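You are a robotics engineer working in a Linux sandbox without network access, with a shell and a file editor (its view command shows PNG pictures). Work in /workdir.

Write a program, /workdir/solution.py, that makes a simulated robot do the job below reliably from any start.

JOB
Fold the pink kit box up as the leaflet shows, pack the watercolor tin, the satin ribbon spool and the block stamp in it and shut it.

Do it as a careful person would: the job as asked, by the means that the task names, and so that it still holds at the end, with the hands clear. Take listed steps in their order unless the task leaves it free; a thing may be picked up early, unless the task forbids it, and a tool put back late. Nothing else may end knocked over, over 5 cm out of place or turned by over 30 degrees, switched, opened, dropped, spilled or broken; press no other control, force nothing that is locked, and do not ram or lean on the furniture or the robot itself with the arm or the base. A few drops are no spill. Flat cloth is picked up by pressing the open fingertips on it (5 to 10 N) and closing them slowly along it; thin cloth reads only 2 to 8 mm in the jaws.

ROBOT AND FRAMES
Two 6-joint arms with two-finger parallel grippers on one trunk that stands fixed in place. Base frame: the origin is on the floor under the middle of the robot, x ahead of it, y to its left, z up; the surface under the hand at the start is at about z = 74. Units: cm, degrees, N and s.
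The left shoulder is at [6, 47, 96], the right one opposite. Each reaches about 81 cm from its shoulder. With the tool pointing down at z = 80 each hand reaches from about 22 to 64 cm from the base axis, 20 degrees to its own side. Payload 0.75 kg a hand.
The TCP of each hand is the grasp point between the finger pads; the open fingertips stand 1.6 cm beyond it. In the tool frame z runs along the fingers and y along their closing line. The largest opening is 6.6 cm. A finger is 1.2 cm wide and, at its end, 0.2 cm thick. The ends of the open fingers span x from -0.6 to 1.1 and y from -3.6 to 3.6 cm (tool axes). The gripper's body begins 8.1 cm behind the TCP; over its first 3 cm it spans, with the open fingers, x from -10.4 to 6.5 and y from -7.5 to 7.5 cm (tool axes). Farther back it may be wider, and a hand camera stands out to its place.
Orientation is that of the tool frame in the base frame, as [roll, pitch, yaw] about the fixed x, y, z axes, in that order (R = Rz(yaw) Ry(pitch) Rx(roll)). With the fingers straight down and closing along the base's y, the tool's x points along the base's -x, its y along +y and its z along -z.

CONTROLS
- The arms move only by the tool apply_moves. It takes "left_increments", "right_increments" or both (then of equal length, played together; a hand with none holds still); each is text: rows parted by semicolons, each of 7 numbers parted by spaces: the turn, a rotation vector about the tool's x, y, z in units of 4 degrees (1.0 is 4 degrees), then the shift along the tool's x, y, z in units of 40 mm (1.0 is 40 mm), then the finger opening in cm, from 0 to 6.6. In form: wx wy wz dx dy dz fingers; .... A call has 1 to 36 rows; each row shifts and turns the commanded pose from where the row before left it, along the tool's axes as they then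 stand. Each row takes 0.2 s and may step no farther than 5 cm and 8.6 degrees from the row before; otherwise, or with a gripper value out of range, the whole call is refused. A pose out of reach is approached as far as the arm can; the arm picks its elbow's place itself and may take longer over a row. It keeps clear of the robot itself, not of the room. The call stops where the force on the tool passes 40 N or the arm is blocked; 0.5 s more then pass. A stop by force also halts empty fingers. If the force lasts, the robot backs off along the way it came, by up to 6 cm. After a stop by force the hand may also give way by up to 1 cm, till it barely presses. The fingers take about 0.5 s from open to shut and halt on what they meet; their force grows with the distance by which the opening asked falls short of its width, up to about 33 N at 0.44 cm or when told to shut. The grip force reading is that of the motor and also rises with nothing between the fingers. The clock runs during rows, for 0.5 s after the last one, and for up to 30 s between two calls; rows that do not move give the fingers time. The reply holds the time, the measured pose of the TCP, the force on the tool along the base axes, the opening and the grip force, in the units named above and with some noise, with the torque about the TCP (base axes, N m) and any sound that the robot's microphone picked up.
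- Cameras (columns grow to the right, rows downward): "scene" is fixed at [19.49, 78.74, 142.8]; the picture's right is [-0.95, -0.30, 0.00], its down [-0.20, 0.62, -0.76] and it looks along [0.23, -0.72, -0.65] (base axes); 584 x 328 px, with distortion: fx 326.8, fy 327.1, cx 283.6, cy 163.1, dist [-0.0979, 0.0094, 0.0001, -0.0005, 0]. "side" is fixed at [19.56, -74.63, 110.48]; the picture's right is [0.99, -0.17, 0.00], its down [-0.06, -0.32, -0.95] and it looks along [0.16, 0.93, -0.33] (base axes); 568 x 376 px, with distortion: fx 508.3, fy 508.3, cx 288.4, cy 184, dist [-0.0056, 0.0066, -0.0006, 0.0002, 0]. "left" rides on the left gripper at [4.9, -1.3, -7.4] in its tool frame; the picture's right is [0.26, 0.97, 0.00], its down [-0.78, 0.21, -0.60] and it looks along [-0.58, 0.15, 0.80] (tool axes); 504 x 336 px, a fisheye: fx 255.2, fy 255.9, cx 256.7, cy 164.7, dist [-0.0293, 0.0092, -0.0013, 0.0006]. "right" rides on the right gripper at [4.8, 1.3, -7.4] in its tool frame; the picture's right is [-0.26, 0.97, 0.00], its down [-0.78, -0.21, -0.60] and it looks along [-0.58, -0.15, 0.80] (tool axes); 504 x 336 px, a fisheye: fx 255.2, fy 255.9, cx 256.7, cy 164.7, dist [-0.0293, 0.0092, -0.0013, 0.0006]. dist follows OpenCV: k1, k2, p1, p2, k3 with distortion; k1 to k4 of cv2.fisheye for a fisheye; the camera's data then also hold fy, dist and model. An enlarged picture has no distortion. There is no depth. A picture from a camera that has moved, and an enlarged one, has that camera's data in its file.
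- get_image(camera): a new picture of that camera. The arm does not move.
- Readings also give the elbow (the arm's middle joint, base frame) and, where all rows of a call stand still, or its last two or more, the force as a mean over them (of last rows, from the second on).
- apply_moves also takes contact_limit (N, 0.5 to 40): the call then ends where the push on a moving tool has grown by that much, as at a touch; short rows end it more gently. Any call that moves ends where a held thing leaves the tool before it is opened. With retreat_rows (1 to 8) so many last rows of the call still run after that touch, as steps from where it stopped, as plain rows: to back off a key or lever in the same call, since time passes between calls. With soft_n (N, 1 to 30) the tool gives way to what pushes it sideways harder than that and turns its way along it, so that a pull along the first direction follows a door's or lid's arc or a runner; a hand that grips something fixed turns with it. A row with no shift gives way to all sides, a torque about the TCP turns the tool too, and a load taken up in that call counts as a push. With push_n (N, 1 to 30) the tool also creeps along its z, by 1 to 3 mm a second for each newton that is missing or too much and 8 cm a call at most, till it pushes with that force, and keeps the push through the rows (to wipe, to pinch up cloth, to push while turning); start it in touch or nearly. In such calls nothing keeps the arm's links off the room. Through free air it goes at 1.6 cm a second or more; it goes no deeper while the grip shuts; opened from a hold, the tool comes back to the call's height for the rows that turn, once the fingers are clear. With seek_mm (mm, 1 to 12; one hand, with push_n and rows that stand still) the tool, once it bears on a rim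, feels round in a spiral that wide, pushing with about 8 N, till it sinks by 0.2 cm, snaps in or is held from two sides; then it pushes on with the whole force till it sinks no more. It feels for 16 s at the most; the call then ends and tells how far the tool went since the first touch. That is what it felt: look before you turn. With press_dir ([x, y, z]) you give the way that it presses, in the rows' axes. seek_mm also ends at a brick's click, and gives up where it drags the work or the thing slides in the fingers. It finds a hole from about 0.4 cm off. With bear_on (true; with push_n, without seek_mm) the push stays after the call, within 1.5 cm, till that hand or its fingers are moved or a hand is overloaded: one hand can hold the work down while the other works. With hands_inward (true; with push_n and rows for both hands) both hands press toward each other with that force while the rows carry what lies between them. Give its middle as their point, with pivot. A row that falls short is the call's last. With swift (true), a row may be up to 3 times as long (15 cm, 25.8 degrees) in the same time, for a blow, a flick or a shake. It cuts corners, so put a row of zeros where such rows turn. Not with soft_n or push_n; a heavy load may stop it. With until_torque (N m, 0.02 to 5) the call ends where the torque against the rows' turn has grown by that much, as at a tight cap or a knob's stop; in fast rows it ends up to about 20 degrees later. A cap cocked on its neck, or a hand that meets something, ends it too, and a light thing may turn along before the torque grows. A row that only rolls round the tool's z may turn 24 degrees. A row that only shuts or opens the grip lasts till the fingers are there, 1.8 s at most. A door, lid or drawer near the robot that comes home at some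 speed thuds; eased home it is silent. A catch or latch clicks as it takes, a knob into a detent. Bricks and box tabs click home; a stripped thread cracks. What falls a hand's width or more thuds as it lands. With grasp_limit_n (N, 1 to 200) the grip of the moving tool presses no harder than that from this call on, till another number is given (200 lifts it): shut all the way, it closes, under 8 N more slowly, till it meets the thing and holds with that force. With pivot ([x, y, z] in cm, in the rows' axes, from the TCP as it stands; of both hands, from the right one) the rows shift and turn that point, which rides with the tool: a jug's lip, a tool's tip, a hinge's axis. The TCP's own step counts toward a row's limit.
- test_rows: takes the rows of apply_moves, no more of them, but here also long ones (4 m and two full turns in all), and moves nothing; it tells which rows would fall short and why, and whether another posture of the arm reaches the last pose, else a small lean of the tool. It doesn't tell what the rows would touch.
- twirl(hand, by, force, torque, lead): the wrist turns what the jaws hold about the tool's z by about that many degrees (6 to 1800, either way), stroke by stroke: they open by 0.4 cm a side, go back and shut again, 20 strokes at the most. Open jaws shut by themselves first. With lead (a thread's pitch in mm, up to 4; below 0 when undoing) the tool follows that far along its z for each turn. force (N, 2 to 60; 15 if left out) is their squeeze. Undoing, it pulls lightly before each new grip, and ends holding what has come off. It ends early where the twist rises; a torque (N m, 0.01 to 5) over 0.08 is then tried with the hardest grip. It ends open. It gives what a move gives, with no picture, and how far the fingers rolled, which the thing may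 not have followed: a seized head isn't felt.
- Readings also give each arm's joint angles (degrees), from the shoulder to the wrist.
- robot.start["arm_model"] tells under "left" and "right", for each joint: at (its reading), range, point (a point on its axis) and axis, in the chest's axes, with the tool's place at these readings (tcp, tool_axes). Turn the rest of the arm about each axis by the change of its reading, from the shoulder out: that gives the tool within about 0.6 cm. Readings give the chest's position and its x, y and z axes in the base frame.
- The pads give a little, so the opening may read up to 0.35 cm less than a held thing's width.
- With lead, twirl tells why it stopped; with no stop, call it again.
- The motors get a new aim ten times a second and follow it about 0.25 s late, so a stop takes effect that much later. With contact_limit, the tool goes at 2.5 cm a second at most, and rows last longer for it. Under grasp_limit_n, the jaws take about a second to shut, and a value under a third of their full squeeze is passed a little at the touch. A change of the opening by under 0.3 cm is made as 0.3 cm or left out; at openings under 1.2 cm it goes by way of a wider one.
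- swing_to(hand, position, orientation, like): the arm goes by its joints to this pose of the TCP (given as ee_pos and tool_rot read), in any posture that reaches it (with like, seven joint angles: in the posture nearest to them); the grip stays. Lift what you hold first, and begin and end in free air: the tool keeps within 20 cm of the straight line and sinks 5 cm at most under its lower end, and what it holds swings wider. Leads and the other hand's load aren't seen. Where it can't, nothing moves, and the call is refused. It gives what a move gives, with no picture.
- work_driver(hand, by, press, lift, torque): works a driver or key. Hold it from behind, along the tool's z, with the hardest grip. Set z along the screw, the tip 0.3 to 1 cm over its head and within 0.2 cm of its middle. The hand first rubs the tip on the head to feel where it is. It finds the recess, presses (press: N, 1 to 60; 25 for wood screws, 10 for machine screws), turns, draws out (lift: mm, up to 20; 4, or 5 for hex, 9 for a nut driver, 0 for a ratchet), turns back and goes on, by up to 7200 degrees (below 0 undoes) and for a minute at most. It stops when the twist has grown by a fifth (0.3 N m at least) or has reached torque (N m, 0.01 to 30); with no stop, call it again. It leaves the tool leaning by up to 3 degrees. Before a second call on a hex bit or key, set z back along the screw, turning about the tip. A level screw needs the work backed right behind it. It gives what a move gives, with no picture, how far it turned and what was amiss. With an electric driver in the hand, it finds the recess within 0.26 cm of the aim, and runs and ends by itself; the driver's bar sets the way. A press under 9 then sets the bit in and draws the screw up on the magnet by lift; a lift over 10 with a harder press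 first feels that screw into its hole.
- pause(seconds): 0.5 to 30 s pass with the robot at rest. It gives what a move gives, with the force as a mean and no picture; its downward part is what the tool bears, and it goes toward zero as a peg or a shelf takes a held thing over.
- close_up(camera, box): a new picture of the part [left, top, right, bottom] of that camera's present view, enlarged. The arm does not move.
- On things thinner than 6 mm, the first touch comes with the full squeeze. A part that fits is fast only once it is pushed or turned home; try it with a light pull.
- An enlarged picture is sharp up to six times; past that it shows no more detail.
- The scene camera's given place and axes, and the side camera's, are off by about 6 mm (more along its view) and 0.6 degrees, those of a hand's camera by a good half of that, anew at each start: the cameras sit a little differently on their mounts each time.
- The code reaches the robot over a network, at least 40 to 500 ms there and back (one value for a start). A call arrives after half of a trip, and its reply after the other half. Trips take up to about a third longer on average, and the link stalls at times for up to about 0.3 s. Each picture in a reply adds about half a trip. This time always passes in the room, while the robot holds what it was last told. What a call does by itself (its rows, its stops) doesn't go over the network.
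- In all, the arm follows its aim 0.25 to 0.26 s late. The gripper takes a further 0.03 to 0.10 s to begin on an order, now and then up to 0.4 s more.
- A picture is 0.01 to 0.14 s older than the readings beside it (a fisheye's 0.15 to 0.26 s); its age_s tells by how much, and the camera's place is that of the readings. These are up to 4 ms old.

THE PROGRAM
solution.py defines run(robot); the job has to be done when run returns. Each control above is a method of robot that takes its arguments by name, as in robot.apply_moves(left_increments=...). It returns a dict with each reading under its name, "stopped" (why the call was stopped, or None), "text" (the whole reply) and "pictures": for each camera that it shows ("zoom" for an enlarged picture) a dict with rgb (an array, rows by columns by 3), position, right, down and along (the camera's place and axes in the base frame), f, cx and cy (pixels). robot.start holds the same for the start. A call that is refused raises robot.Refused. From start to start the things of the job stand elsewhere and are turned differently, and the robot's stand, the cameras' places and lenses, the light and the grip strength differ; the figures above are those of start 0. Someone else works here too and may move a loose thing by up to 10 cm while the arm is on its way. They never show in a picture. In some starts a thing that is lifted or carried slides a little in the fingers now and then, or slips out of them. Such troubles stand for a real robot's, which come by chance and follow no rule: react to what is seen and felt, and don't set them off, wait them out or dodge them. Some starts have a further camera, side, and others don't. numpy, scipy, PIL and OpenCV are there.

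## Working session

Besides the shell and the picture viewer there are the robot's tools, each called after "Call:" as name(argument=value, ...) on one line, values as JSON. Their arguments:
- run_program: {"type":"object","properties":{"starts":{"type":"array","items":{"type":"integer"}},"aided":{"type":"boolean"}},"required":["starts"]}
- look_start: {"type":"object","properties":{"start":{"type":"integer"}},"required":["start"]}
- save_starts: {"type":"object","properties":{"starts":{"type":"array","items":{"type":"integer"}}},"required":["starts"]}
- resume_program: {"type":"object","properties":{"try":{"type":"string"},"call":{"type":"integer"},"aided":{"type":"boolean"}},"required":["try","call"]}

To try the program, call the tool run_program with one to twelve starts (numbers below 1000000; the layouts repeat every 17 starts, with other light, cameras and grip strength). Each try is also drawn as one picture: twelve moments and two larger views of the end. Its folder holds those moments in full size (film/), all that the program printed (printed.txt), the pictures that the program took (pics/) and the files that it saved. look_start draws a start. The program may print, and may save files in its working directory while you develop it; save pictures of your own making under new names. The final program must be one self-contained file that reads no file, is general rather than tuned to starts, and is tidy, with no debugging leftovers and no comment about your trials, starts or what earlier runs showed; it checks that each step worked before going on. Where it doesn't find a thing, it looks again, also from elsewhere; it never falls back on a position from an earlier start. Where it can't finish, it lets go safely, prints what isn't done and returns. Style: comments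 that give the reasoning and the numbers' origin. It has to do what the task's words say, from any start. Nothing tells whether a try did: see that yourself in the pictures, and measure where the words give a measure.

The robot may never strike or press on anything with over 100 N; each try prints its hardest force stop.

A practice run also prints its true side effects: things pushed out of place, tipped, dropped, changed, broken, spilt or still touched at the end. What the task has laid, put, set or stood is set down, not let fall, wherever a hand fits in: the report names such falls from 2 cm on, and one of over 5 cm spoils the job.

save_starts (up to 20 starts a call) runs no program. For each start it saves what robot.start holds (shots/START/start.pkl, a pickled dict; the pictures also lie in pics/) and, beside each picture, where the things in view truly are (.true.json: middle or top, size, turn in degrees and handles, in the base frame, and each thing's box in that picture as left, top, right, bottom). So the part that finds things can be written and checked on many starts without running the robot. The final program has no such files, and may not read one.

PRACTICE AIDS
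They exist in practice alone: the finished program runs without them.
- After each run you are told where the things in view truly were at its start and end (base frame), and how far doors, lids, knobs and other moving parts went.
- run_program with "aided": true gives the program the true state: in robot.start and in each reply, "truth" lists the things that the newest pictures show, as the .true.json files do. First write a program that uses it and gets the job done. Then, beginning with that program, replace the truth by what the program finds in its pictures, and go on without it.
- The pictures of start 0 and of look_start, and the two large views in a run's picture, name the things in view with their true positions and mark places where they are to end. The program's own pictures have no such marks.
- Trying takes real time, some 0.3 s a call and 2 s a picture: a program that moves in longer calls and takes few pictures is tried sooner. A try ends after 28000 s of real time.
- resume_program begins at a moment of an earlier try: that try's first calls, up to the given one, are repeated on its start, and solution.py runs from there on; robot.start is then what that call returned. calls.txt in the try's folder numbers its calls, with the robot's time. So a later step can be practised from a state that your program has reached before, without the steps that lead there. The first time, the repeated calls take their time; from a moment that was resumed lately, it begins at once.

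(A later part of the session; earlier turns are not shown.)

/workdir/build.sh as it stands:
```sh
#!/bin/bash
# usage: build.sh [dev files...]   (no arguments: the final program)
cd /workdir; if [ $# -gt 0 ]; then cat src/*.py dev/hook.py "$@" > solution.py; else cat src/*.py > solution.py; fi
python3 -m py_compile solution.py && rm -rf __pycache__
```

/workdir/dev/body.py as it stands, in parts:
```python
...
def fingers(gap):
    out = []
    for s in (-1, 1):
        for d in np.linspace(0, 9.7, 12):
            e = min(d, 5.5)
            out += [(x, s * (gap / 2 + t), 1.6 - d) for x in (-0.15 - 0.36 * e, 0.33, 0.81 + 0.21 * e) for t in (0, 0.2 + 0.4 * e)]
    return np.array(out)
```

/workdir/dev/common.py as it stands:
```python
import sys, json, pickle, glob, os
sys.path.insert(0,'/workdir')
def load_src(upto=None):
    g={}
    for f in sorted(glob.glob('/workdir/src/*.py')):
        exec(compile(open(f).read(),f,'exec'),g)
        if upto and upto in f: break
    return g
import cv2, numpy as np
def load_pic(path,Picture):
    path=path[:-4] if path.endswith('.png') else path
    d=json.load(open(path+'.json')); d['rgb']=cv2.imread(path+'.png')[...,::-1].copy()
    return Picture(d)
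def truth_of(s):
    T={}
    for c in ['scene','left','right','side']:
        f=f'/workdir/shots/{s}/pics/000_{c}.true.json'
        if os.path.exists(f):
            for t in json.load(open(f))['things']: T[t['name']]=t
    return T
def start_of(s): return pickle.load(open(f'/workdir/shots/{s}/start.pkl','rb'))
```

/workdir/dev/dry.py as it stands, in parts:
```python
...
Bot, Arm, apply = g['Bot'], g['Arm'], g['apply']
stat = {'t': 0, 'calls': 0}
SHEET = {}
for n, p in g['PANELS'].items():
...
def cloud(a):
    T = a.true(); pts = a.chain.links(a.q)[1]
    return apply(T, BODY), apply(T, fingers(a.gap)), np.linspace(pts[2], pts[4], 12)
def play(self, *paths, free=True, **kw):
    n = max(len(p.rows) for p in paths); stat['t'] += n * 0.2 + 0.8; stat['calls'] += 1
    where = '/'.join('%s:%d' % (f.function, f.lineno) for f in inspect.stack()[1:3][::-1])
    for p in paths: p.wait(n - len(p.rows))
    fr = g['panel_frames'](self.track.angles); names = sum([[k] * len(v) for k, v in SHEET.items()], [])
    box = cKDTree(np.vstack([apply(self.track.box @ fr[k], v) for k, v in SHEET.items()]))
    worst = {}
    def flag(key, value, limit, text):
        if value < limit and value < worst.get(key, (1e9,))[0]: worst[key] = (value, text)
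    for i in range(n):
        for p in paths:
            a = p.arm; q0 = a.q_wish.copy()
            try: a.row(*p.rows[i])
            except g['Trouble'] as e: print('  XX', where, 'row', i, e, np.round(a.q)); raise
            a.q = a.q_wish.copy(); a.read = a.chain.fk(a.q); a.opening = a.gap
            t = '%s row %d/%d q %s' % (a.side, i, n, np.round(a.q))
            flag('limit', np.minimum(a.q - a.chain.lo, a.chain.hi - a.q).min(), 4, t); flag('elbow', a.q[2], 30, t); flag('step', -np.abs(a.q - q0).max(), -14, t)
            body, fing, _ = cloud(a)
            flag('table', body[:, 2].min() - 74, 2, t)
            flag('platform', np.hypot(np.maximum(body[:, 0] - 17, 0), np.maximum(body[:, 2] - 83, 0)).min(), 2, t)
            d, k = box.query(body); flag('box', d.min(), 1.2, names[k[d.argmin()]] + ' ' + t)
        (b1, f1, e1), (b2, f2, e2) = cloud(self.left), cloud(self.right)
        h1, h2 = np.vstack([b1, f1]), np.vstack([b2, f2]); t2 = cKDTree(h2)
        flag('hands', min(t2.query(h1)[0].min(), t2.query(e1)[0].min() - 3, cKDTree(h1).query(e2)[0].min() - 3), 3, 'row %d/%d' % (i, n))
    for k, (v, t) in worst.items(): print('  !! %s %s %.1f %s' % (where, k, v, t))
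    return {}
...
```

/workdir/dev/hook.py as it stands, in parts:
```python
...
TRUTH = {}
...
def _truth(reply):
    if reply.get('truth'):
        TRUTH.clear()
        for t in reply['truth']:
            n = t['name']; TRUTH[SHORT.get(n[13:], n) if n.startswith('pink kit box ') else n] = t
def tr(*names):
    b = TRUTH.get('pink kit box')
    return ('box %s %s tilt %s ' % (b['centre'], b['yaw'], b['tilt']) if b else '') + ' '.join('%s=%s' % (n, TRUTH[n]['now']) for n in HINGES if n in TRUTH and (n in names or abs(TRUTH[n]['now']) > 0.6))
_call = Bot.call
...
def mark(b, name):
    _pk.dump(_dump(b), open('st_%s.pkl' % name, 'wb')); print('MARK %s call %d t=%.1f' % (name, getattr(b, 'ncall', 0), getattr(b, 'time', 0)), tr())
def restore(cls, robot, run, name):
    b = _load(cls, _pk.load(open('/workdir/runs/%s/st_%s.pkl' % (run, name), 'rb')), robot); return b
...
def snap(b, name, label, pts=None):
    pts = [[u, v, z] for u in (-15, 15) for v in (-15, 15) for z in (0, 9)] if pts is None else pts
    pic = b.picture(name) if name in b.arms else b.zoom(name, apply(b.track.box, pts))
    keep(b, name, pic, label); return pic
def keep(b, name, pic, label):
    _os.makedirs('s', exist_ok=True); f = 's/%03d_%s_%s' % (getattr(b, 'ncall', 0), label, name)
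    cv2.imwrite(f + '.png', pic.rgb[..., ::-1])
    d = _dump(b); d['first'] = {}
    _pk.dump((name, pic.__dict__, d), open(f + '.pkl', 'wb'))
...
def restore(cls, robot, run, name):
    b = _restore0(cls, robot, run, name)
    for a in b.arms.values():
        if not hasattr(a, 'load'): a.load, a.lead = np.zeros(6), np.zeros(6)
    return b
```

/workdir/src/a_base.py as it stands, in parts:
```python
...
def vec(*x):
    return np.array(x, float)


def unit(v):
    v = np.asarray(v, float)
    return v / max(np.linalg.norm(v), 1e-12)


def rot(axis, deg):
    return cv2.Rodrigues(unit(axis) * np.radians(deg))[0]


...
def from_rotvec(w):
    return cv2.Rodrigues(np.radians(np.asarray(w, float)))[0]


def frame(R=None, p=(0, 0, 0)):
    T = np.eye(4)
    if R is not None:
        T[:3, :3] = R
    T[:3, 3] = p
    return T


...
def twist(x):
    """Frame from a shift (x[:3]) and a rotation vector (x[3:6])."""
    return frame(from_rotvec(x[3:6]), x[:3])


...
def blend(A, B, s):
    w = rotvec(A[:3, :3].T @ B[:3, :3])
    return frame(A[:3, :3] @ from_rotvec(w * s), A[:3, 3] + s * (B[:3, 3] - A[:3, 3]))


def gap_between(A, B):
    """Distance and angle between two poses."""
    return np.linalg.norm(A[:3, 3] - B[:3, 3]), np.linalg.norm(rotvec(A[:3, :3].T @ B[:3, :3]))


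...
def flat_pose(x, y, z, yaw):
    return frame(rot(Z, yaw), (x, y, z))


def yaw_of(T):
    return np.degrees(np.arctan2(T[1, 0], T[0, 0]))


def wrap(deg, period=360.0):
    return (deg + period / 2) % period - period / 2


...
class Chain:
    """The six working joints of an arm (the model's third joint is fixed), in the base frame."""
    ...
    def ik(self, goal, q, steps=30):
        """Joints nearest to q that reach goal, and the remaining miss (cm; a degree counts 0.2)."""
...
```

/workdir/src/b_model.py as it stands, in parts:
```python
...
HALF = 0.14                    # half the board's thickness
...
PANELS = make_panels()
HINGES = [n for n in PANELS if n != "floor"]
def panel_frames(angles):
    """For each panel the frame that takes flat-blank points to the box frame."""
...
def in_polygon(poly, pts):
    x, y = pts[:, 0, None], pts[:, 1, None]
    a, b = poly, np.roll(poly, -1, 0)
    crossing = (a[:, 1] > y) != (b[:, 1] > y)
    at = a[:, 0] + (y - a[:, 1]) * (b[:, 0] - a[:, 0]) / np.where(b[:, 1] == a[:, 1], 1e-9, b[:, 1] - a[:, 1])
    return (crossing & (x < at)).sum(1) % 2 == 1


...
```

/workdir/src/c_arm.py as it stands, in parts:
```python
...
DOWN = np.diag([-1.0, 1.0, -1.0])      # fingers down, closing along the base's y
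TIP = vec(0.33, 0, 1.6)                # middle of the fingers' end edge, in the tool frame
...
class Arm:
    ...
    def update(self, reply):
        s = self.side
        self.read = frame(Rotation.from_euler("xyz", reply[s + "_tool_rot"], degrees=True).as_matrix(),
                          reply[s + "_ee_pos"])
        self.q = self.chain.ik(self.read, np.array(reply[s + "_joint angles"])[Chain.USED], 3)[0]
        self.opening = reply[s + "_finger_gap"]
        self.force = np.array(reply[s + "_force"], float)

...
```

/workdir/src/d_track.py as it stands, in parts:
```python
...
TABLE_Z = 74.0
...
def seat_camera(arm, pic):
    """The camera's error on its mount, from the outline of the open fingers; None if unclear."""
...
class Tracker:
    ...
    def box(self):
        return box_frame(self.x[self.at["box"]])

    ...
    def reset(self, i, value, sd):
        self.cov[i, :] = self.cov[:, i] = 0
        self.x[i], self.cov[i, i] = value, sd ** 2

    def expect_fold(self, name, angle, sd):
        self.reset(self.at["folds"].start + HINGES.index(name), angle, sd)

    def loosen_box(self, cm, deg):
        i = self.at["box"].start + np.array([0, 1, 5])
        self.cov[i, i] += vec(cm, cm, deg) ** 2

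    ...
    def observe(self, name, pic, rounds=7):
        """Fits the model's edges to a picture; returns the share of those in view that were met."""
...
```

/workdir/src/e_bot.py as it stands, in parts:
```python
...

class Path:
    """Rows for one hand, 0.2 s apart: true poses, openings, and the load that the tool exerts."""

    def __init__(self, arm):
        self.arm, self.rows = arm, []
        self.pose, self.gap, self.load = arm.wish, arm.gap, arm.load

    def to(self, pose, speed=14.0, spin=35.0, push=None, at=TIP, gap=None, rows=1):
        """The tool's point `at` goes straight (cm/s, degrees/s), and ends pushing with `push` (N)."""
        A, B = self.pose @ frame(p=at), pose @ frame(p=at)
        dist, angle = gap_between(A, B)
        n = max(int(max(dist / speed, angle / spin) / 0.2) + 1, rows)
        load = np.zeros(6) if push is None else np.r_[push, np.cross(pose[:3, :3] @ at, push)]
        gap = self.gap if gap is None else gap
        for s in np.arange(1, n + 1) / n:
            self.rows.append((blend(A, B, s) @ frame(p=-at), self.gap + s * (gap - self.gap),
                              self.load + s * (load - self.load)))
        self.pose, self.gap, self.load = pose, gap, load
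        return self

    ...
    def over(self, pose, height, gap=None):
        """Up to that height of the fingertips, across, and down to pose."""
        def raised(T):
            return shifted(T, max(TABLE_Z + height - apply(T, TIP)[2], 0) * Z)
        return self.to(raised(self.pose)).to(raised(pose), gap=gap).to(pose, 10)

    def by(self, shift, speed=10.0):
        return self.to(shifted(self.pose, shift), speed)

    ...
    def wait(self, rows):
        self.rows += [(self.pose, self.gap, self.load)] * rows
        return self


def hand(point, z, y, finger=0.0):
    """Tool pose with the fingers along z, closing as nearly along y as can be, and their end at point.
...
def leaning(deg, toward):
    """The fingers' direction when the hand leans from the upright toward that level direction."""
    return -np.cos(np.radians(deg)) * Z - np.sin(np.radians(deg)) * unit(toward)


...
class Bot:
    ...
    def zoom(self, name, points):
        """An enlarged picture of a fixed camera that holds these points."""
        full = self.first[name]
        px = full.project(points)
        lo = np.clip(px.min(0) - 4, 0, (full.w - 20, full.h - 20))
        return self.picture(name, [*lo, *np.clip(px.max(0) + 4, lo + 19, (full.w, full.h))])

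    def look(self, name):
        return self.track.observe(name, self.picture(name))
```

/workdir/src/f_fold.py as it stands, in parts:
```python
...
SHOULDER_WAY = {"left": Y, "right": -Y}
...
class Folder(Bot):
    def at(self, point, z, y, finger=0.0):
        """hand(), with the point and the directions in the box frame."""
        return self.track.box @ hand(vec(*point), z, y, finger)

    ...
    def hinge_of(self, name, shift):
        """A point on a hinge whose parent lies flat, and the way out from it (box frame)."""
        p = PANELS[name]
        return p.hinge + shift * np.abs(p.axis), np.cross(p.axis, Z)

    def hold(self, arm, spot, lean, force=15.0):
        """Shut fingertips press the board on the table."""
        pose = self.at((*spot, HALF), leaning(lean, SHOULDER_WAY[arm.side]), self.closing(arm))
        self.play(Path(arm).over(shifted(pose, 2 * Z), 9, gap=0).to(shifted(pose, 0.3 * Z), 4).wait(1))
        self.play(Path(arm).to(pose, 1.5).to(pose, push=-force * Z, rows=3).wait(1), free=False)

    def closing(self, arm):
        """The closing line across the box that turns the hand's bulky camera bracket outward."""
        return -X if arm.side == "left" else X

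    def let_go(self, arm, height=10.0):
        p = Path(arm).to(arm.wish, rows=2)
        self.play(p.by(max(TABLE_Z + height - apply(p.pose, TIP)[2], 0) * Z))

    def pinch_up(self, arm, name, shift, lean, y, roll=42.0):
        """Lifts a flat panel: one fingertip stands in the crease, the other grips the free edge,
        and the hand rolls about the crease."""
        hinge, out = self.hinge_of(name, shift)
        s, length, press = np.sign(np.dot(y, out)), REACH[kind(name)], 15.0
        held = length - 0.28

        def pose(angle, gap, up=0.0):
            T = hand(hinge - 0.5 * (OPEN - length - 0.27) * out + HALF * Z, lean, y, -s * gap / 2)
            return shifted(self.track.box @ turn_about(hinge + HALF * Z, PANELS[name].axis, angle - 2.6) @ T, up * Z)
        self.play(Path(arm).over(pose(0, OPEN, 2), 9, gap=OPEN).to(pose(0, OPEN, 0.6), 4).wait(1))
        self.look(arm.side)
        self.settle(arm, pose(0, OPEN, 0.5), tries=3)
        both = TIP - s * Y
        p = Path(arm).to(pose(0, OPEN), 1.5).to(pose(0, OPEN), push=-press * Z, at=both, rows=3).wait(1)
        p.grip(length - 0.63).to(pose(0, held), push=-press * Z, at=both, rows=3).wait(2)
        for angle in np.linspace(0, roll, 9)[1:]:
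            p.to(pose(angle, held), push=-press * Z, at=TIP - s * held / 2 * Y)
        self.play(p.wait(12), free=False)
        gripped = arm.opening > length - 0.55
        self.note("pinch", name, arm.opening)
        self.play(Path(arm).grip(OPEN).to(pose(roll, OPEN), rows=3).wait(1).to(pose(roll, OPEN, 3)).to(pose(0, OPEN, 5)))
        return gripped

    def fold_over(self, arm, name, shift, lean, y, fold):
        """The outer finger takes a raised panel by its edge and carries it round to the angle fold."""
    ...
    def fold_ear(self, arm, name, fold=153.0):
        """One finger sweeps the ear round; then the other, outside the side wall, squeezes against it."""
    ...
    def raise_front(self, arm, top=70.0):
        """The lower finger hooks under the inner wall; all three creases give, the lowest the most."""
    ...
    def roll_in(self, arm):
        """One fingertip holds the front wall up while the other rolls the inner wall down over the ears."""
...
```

```bash
cd /workdir && python3 - <<'E'
s=open('/workdir/src/f_fold.py').read()
s=s.replace('''    def pinch_up(''','''    def slide(self, goal, spots, lean=25.0, force=9.0):
        """Fingertips press on the blank at these spots (by side) and draw it over the table to goal."""
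        start = self.track.box
        steps = int(max(*gap_between(start, goal)) / 3) + 1
        local = {side: hand(vec(*spot, HALF), leaning(lean, SHOULDER_WAY[side]), self.closing(self.arms[side]))
                 for side, spot in spots.items()}

        def pose(side, s, up=0.0):
            T = local[side]
            tip = apply(blend(start, goal, s) @ T, TIP) + up * Z
            return frame(T[:3, :3], tip - T[:3, :3] @ TIP)
        self.play(*[Path(self.arms[k]).over(pose(k, 0, 2), 9, gap=0).to(pose(k, 0, 0.3), 4).wait(1) for k in spots])
        paths = [Path(self.arms[k]).to(pose(k, 0), 1.5).to(pose(k, 0), push=-force * Z, rows=3) for k in spots]
        for s in np.linspace(0, 1, 3 * steps + 1)[1:]:
            for p in paths:
                p.to(pose(p.arm.side, s), 100, push=-force * Z)
        self.play(*[p.wait(2).to(p.pose, rows=2).by(8 * Z) for p in paths])
        b = self.track.at["box"].start
        self.track.x[[b, b + 1, b + 5]] = *goal[:2, 3], yaw_of(goal)
        self.track.loosen_box(1.0, 3.0)

    def pinch_up(''')
open('/workdir/src/f_fold.py','w').write(s)
s=open('/workdir/dev/hook.py').read()
s=s.replace('''        TRUTH.clear()
''','''        for t in TRUTH.values(): t['old'] = True
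''').replace("'%s=%s' % (n, TRUTH[n]['now'])","'%s=%s%s' % (n, TRUTH[n]['now'], '?' * ('old' in TRUTH[n]))")
s=s.replace("""    return ('box %s %s tilt %s ' % (b['centre'], b['yaw'], b['tilt']) if b else '') + ' '.join(""","""    return ('box %s %s tilt %s ' % (b['centre'], b['yaw'], b['tilt']) if b else '') + ' '.join(""")
s+='''
def sync(b, picture=True):
    """Box pose and folds from the truth."""
    if 'DRY' in globals(): return
    if picture: keep(b, 'scene', b.zoom('scene', apply(b.track.box, [[u, v, z] for u in (-16, 16) for v in (-21, 34) for z in (0, 9)])), 'sync')
    for n in HINGES:
        if n in TRUTH and 'old' not in TRUTH[n]: b.track.expect_fold(n, TRUTH[n]['now'], 0.3)
    t = TRUTH['pink kit box']; i = b.track.at['box'].start; yaw = t['yaw']
    for n in ('lid', 'inner', 'back'):
        if n in TRUTH and 'old' not in TRUTH[n]:
            d = np.array(TRUTH[n]['centre'][:2]) - t['centre'][:2]
            if np.linalg.norm(d) > 10:
                y2 = wrap(np.degrees(np.arctan2(d[1], d[0])) - 90, 180); yaw = np.clip(y2, yaw - 0.5, yaw + 0.5); break
    for k, v, sd in ((0, t['centre'][0], 0.05), (1, t['centre'][1], 0.05), (5, yaw, 0.3)): b.track.reset(i + k, v, sd)
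def stages(b, steps, first=None, last=None):
    names = [n for n, _ in steps]
    for n, f in steps[(names.index(first) + 1 if first else 0):(names.index(last) + 1 if last else None)]:
        f(); mark(b, n)
'''
open('/workdir/dev/hook.py','w').write(s)
E
cat > dev/y1.py <<'E'
CAM = 'side'
class Dev(Folder):
    def note(self, *words):
        if 'DRY' in globals(): return
        pts = [[u, v, z] for u in (-13, 13) for v in (-16, 14) for z in (0, 10)]
        if words[1] in ('flap', 'wingL', 'wingR', 'lid', 'back'): pts = [[u, v, z] for u in (-14, 14) for v in (-9, 30) for z in (0, 18)]
        snap(self, 'scene', words[0], pts); print('  ', *words, tr())
def begin(robot, truth=None):
    b = Dev(robot)
    if 'DRY' in globals(): t = dict(centre=[39, 5], yaw=0)
    else: _truth(robot.start); t = TRUTH['pink kit box']
    b.track.x[b.track.at['box']] = [*t['centre'][:2], TABLE_Z + HALF, 0, 0, t['yaw']]
    if 'DRY' not in globals(): sync(b, False)
    for s, a in b.arms.items(): a.mount = seat_camera(a, b.first[s])
    for n in b.first: b.track.observe(n, b.first[n])
    return b
def calibrate(b):
    def H(p, z, y): return hand(vec(*p) + (39, 5, 74), vec(*z), vec(*y))
    L = [H((-4, 16, 16), (0, 0, -1), (0, 1, 0)), H((2, 14, 10), (0.3, -0.3, -1), (1, 0, 0)), H((-6, 22, 12), (-0.3, 0.1, -1), (0, 1, 0)), H((-2, 14, 10), (0.1, -0.4, -1), (-1, 0.1, 0))]
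    R = [H((-6, -14, 16), (0, 0.2, -1), (0, 1, 0)), H((-4, -14, 10), (0, 0.3, -1), (-1, 0, 0)), H((0, -12, 12), (0.3, 0.5, -1), (0, 1, 0)), H((-2, -12, 10), (0.1, 0.4, -1), (1, 0.1, 0))]
    for l, r in zip(L, R):
        b.play(Path(b.left).to(l).wait(1), Path(b.right).to(r).wait(1))
        print(b.look('left'), b.look('right'))
def park(b, arm, v=18, z=14):
    s = 1 if arm is b.left else -1
    b.play(Path(arm).over(b.at((-2, s * v, z), leaning(20, s * Y), b.closing(arm)), z))
def plan(b):
    L, R = b.left, b.right
    def drag():
        b.slide(flat_pose(39, 5, TABLE_Z + HALF, 0), {'left': (0, 11), 'right': (0, -11)}); sync(b); b.look('left'); b.look('right')
    def pinch(arm, name, shift, lean, y):
        print(b.pinch_up(arm, name, shift, lean, y)); b.track.expect_fold(name, 20, 4); sync(b); b.look(arm.side)
    def pinches():
        park(b, R, 20); pinch(L, 'sideR', 3, leaning(8, Y), -X); pinch(L, 'sideL', 3, leaning(8, Y), -X)
        park(b, L); pinch(R, 'inner', 0, leaning(8, -X), Y)
    def sides():
        b.hold(R, (0, -3), 35)
        for n in ('sideR', 'sideL'):
            sync(b); b.fold_over(L, n, 4, leaning(22, Y), -X, 132)
        park(b, L); b.let_go(R); park(b, R); sync(b); b.look('left'); b.look('right')
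    def ears():
        b.hold(L, (0, 3), 35)
        for n in ('frontearR', 'frontearL'):
            sync(b); b.fold_ear(R, n)
        sync(b); b.look('right')
    def front():
        b.raise_front(R); b.track.expect_fold('front', 40, 5); b.track.expect_fold('rim', 18, 5); b.track.expect_fold('inner', 27, 5); sync(b)
    def roll():
        b.roll_in(R); sync(b)
    return [('cal', lambda: calibrate(b)), ('drag', drag), ('pinches', pinches), ('sides', sides), ('ears', ears), ('front', front), ('roll', roll)]
def run(robot):
    b = restore(Dev, robot, *FROM) if FROM else begin(robot)
    stages(b, plan(b), FROM and FROM[1], TO)
E
cat > go.sh <<'E'
#!/bin/bash
# go.sh devfile [run mark|- -] [to]: builds a staged experiment and dry-runs it
cd /workdir
if [ "$2" = "-" ] || [ -z "$2" ]; then F=None; else F="('$2', '$3')"; fi
if [ -z "$4" ]; then T=None; else T="'$4'"; fi
echo "FROM = $F; TO = $T" > dev/cfg.py; ./build.sh dev/cfg.py $1 && python3 dev/dry.py ${START:-7}
[ "$F" != None ] && grep "MARK $3 " runs/$2/printed.txt | cut -c1-40; true
E
chmod +x go.sh; ./go.sh dev/y1.py
```

```text
  XX pinch:1025/pinch_up:825 row 17 the left hand cannot reach [44.3  8.5 74. ] [ 50.  44.  93. -43.  26. 175.]
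dry trouble the left hand cannot reach [44.3  8.5 74. ]
```

```bash
cd /workdir && python3 - <<'E'
s=open('/workdir/src/f_fold.py').read()
s=s.replace('''turns the hand's bulky camera bracket outward."""
        return -X if arm.side == "left" else X''','''has the hand's camera look toward its middle."""
        return X if arm.side == "left" else -X''')
open('/workdir/src/f_fold.py','w').write(s)
s=open('/workdir/dev/y1.py').read()
s=s.replace("leaning(8, Y), -X","leaning(8, Y), X").replace("leaning(22, Y), -X","leaning(22, Y), X")
s=s.replace("H((2, 14, 10), (0.3, -0.3, -1), (1, 0, 0))","H((2, 14, 10), (0.3, -0.3, -1), (-1, 0.5, 0))").replace("(0.1, -0.4, -1), (-1, 0.1, 0))]","(0.1, -0.4, -1), (1, 0.1, 0))]")
s=s.replace("H((-4, -14, 10), (0, 0.3, -1), (-1, 0, 0))","H((-4, -14, 10), (0, 0.3, -1), (1, 0.5, 0))").replace("(0.1, 0.4, -1), (1, 0.1, 0))]","(0.1, 0.4, -1), (-1, 0.1, 0))]")
open('/workdir/dev/y1.py','w').write(s)
E
./go.sh dev/y1.py
```

```text
  !! pinch:1025/pinch_up:825 step -17.0 left row 17/31 q [ 53.  45.  93. -59.  27.  13.]
  !! pinch:1025/pinch_up:825 table 0.8 left row 18/31 q [ 54.  46.  95. -75.  29.  29.]
  !! pinch:1025/pinch_up:825 box 0.8 floor left row 19/31 q [ 54.  46.  95. -75.  29.  29.]
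  !! pinch:1025/pinch_up:828 table 0.6 left row 2/12 q [ 55.  46.  95. -76.  29.  30.]
  !! pinch:1025/pinch_up:828 box 0.6 floor left row 2/12 q [ 55.  46.  95. -76.  29.  30.]
  !! pinch:1025/pinch_up:828 step -22.0 left row 6/12 q [ 52.  40.  93. -48.  29.   1.]
  !! pinch:1025/pinch_up:825 table 0.8 left row 18/31 q [ 42.  61.  62.  32.  86. -55.]
  !! pinch:1025/pinch_up:825 box 0.8 floor left row 18/31 q [ 42.  61.  62.  32.  86. -55.]
  !! pinch:1025/pinch_up:828 table 0.6 left row 2/12 q [ 41.  62.  61.  32.  87. -55.]
  !! pinch:1025/pinch_up:828 box 0.6 floor left row 2/12 q [ 41.  62.  61.  32.  87. -55.]
  XX pinch:1025/pinch_up:825 row 17 the right hand cannot reach [39.1 -6.5 74.2] [ 59.  69.  39. -22.  92.  61.]
dry trouble the right hand cannot reach [39.1 -6.5 74.2]
```

```bash
cd /workdir && sed -i 's/np.cross(p.axis, Z)/np.cross(Z, p.axis)/' src/f_fold.py && ./go.sh dev/y1.py
```

```text
  !! pinch:1025/pinch_up:817 step -20.4 left row 6/14 q [ 38.  59.  35.   8.  85. -51.]
  !! pinch:1025/pinch_up:825 step -16.2 left row 18/31 q [ 50.  44.  88. -61.  29.   9.]
  !! pinch:1025/pinch_up:828 step -19.4 left row 6/12 q [ 48.  41.  83. -35.  34. -17.]
  !! pinch:1025/pinch_up:817 step -15.3 left row 2/18 q [ 40.  51.  50.   8.  77. -51.]
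  !! sides:1032/fold_over:847 hands 0.2 row 25/51
  !! sides:1032/fold_over:850 hands 0.2 row 3/11
  !! sides:1032/fold_over:847 hands 0.2 row 25/51
  !! sides:1032/fold_over:850 hands 0.2 row 3/11
  !! front:1040/raise_front:891 hands 0.6 row 37/58
  !! front:1040/raise_front:893 hands 0.6 row 0/12
  !! roll:1042/roll_in:900 box 0.4 inner right row 14/17 q [44. 37. 90. 45. 34. 11.]
  !! roll:1042/roll_in:905 hands 0.3 row 14/16
  !! roll:1042/roll_in:910 box 0.7 inner right row 3/16 q [53. 55. 56. -1. 68. 55.]
  !! roll:1042/roll_in:910 hands 0.2 row 2/16
  !! roll:1042/roll_in:912 box 0.8 inner right row 2/8 q [53. 55. 57. -1. 68. 54.]
  !! roll:1042/roll_in:912 hands 0.5 row 0/8
dry ok: 41 moves, 183 s
```

```bash
cd /workdir && python3 - <<'E'
s=open('/workdir/dev/dry.py').read()
s=s.replace("""            body, fing, _ = cloud(a)
""","""            body, fing, fore = cloud(a)
            SWEPT.setdefault((where.split(':')[0], a.side), []).append(apply(g['inv'](self.track.box), np.vstack([body, fing] + [fore + 3 * d for d in np.vstack([np.eye(3), -np.eye(3)])])))
""").replace("SHEET = {}","SHEET = {}; SWEPT = {}")
s+="pickle.dump(SWEPT, open('/tmp/dry/swept.pkl', 'wb'))\n"
open('/workdir/dev/dry.py','w').write(s)
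E
cat > dev/holdopt.py <<'E'
import sys; sys.path.insert(0,'/workdir/dev')
from common import *; from body import *
from scipy.spatial import cKDTree
g=load_src(); globals().update({k:v for k,v in g.items() if not k.startswith('__')})
SW=pickle.load(open('/tmp/dry/swept.pkl','rb')); st=start_of(7)
def sheet(states, skip):
    out=[]
    for a in states:
        fr=panel_frames(dict({h:0 for h in HINGES},**a))
        for n,p in PANELS.items():
            lo,hi=p.outline.min(0),p.outline.max(0)
            P=np.stack(np.meshgrid(*[np.linspace(x+.01,y-.01,int((y-x)/0.7)+2) for x,y in zip(lo,hi)]),-1).reshape(-1,2); P=P[in_polygon(p.outline,P)]
            W=apply(fr[n],np.c_[P,0*P[:,0]]); out.append(W[W[:,2]>0.5])
    return np.vstack(out)
def search(side, keys, states, urange, vrange, n=2500):
    other='left' if side=='right' else 'right'
    P=np.vstack(sum([SW[(k,other)] for k in keys],[])); P=np.unique(np.round(P*2),axis=0)/2
    work=cKDTree(P); box=cKDTree(sheet(states,())); ch=Chain(st,side); B=flat_pose(39,5,74.14,0); sg=1 if side=='left' else -1
    rng=np.random.default_rng(0); res=[]
    for _ in range(n):
        u,v,lean,az,roll=rng.choice(urange),rng.choice(vrange),rng.choice([20,25,30,35,40,45,50]),rng.choice([-40,-20,0,20,40]),rng.choice(np.arange(0,360,45))
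        T=hand(vec(u,v,HALF),leaning(lean,rot(Z,az)@(sg*Y)),rot(Z,roll)@X)
        body,f=apply(T,BODY),apply(T,fingers(0)); H=np.vstack([body,f])
        c=(work.query(H)[0].min(),box.query(H)[0].min(),body[:,2].min())
        res.append((min(c[0]/2,c[1],c[2]/1.3),(u,v,lean,az,roll),c,T))
    res.sort(key=lambda r:-r[0]); k=0
    for s,p,c,T in res:
        q0=ch.q0.copy(); q0[5]=q0[0]+sg*-wrap(p[4]-90)*-1
        best=None
        for q6 in (-120,0,120):
            q0[5]=q6; q,m=ch.ik(B@T,q0,60)
            if m<0.05 and q[4]>0: best=q
        if best is None or np.minimum(best-ch.lo,ch.hi-best).min()<8 or best[2]<35 or best[4]<14: continue
        print('  ',side,'u,v,lean,az,roll',[int(x) for x in p],'work/box/table',np.round(c,1),'q',np.round(best)); k+=1
        if k>4: break
if __name__=='__main__':
    print('sides'); search('right',['sides'],[dict(sideL=a,sideR=a,inner=22) for a in (77,100,132)],[-2,0,2],[-6,-5,-4])
    print('front'); search('left',['ears','front','roll'],[dict(sideL=s,sideR=s,frontearL=a,frontearR=a) for a in (90,120,153) for s in (77,90)],[-4,-2,0,2,4],[3,4,5])
E
./go.sh dev/y1.py >/dev/null; python3 dev/holdopt.py
```

```text
sides
   right u,v,lean,az,roll [0, -6, 20, 0, 0] work/box/table [4.8 2.3 5.7] q [ 49.  47.  78.  20.  41. 126.]
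   right u,v,lean,az,roll [0, -6, 25, 0, 0] work/box/table [5.  2.2 4.6] q [ 48.  46.  82.  29.  36. 117.]
   right u,v,lean,az,roll [0, -6, 25, 0, 0] work/box/table [5.  2.2 4.6] q [ 48.  46.  82.  29.  36. 117.]
   right u,v,lean,az,roll [0, -6, 25, 0, 0] work/box/table [5.  2.2 4.6] q [ 48.  46.  82.  29.  36. 117.]
   right u,v,lean,az,roll [0, -5, 25, 0, 0] work/box/table [4.6 2.  4.6] q [ 49.  47.  80.  28.  37. 119.]
front
   left u,v,lean,az,roll [-4, 5, 40, -20, 225] work/box/table [3.7 2.4 2.4] q [ 35.  40. 105.  64.  44. 112.]
   left u,v,lean,az,roll [-4, 5, 35, -20, 225] work/box/table [3.2 2.5 3.5] q [ 37.  38. 104.  57.  41. 122.]
   left u,v,lean,az,roll [2, 5, 35, 0, 180] work/box/table [3.4 1.5 2.2] q [ 35.  40. 101.  61.  33.  74.]
   left u,v,lean,az,roll [2, 5, 35, 0, 180] work/box/table [3.4 1.5 2.2] q [ 35.  40. 101.  61.  33.  74.]
   left u,v,lean,az,roll [-4, 5, 35, 0, 180] work/box/table [3.4 1.5 2.2] q [ 40.  34. 113.  74.  27.  63.]
```

```bash
cd /workdir && python3 - <<'E'
s=open('/workdir/src/f_fold.py').read()
s=s.replace("leaning(lean, SHOULDER_WAY[arm.side]), self.closing(arm))\n        self.play(Path(arm).over(shifted","leaning(lean, SHOULDER_WAY[arm.side]), -self.closing(arm))\n        self.play(Path(arm).over(shifted")
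open('/workdir/src/f_fold.py','w').write(s)
s=open('/workdir/dev/y1.py').read()
s=s.replace("b.hold(R, (0, -3), 35)","b.hold(R, (0, -5.5), 27)").replace("b.hold(L, (0, 3), 35)","b.hold(L, (0, 5), 33)")
open('/workdir/dev/y1.py','w').write(s)
s=open('/workdir/dev/dry.py').read()
s=s.replace("-np.abs(a.q - q0).max(), -14","-np.abs(a.q - q0).max(), -22")
open('/workdir/dev/dry.py','w').write(s)
E
./go.sh dev/y1.py
```

```text
  XX ears:1035/hold:775 row 15 the left hand cannot reach [37.7 16.3 86.6] [  35.   14.  116.   34.   35. -175.]
dry trouble the left hand cannot reach [37.7 16.3 86.6]
```

```bash
cd /workdir && python3 - <<'E'
s=open('/workdir/src/e_bot.py').read()
s=s.replace('''class Path:''','''def lean_and_twist(R):
    """An orientation as a lean of the fingers from straight down (rotation vector) after a twist."""
    axis = np.cross(-Z, R[:, 2])
    lean = unit(axis) * np.degrees(np.arctan2(np.linalg.norm(axis), -R[2, 2]))
    return np.r_[lean, yaw_of(from_rotvec(-lean) @ R @ DOWN.T)]


class Path:''')
s=s.replace('''        A, B = self.pose @ frame(p=at), pose @ frame(p=at)
        dist, angle = gap_between(A, B)
        n = max(int(max(dist / speed, angle / spin) / 0.2) + 1, rows)
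''','''        a, b = (np.r_[apply(T, at), lean_and_twist(T[:3, :3])] for T in (self.pose, pose))
        n = max(int(max(np.linalg.norm((b - a)[:3]) / speed, np.linalg.norm((b - a)[3:]) / spin) / 0.2) + 1, rows)
''')
s=s.replace('''            self.rows.append((blend(A, B, s) @ frame(p=-at), self.gap + s * (gap - self.gap),
                              self.load + s * (load - self.load)))''','''            x = a + s * (b - a)         # never through a twist of 180 degrees, where the wrist ends
            T = frame(from_rotvec(x[3:6]) @ rot(Z, x[6]) @ DOWN, x[:3]) @ frame(p=-at)
            self.rows.append((T, self.gap + s * (gap - self.gap), self.load + s * (load - self.load)))''')
open('/workdir/src/e_bot.py','w').write(s)
E
./go.sh dev/y1.py
```

```text
  !! roll:1049/roll_in:907 box 0.4 inner right row 14/17 q [44. 37. 90. 45. 34. 11.]
  !! roll:1049/roll_in:917 box 0.7 inner right row 3/16 q [53. 55. 56. -1. 68. 55.]
  !! roll:1049/roll_in:919 box 0.8 inner right row 2/8 q [53. 55. 57. -1. 68. 54.]
dry ok: 41 moves, 191 s
```

```bash
cd /workdir && ls -la . src dev && wc -l src/*.py dev/*.py
```

```text
.:
total 100
drwxr-xr-x  8 agent agent  4096 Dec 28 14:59 .
drwxr-xr-x 22 root  root   4096 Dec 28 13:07 ..
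-rwxr-xr-x  1 agent agent   253 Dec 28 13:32 build.sh
drwxr-xr-x  2 agent agent  4096 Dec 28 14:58 dev
-rwxr-xr-x  1 agent agent   398 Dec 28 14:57 go.sh
-rwxr-xr-x  1 agent agent   288 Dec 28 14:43 m.sh
drwxr-xr-x  2 agent agent  4096 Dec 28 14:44 pics
drwxr-xr-x 21 agent agent  4096 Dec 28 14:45 runs
drwxr-xr-x 19 agent agent  4096 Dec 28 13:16 shots
-rw-r--r--  1 agent agent 49344 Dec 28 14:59 solution.py
drwxr-xr-x  2 agent agent  4096 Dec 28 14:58 src
drwxr-xr-x  3 agent agent  4096 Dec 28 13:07 start0

dev:
total 308
drwxr-xr-x 2 agent agent   4096 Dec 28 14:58 .
drwxr-xr-x 8 agent agent   4096 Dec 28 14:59 ..
-rw-r--r-- 1 agent agent   1247 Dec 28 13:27 an_cal.py
-rw-r--r-- 1 agent agent   1997 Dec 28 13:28 an_cal2.py
-rw-r--r-- 1 agent agent   1614 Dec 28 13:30 an_cal3.py
-rw-r--r-- 1 agent agent    616 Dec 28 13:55 an_k.py
-rw-r--r-- 1 agent agent    771 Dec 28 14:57 body.py
-rw-r--r-- 1 agent agent 198080 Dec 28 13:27 cal.pkl
-rw-r--r-- 1 agent agent     23 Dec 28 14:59 cfg.py
-rw-r--r-- 1 agent agent    782 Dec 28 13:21 common.py
-rw-r--r-- 1 agent agent   3539 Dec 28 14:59 dry.py
-rw-r--r-- 1 agent agent    820 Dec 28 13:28 fing0.py
-rw-r--r-- 1 agent agent   3473 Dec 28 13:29 fing1.py
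-rw-r--r-- 1 agent agent   3175 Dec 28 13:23 fit0.py
-rw-r--r-- 1 agent agent    895 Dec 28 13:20 geo0.py
-rw-r--r-- 1 agent agent   2374 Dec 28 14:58 holdopt.py
-rw-r--r-- 1 agent agent   4572 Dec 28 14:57 hook.py
-rw-r--r-- 1 agent agent    758 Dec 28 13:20 mont.py
-rw-r--r-- 1 agent agent   1106 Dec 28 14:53 plan_view.py
-rw-r--r-- 1 agent agent    485 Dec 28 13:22 rect0.py
-rw-r--r-- 1 agent agent   1766 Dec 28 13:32 x1.py
-rw-r--r-- 1 agent agent   1451 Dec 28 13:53 x2.py
-rw-r--r-- 1 agent agent   1000 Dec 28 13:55 x3.py
-rw-r--r-- 1 agent agent   2095 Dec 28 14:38 x4.py
-rw-r--r-- 1 agent agent   2920 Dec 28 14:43 x5.py
-rw-r--r-- 1 agent agent   1787 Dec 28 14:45 x6.py
-rw-r--r-- 1 agent agent   2769 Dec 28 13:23 x_cal.py
-rw-r--r-- 1 agent agent   2991 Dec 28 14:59 y1.py

src:
total 60
drwxr-xr-x 2 agent agent 4096 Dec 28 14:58 .
drwxr-xr-x 8 agent agent 4096 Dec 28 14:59 ..
-rw-r--r-- 1 agent agent 7369 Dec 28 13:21 a_base.py
-rw-r--r-- 1 agent agent 5058 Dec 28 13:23 b_model.py
-rw-r--r-- 1 agent agent 6578 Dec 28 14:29 c_arm.py
-rw-r--r-- 1 agent agent 7886 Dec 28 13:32 d_track.py
-rw-r--r-- 1 agent agent 5716 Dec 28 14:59 e_bot.py
-rw-r--r-- 1 agent agent 9151 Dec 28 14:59 f_fold.py
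  205 src/a_base.py
  109 src/b_model.py
  130 src/c_arm.py
  171 src/d_track.py
  133 src/e_bot.py
  174 src/f_fold.py
   22 dev/an_cal.py
   34 dev/an_cal2.py
   27 dev/an_cal3.py
    9 dev/an_k.py
   14 dev/body.py
    1 dev/cfg.py
   21 dev/common.py
   54 dev/dry.py
   14 dev/fing0.py
   61 dev/fing1.py
   52 dev/fit0.py
   16 dev/geo0.py
   38 dev/holdopt.py
   77 dev/hook.py
   15 dev/mont.py
   17 dev/plan_view.py
   14 dev/rect0.py
   31 dev/x1.py
   28 dev/x2.py
   18 dev/x3.py
   28 dev/x4.py
   48 dev/x5.py
   28 dev/x6.py
   51 dev/x_cal.py
   53 dev/y1.py
 1693 total
```

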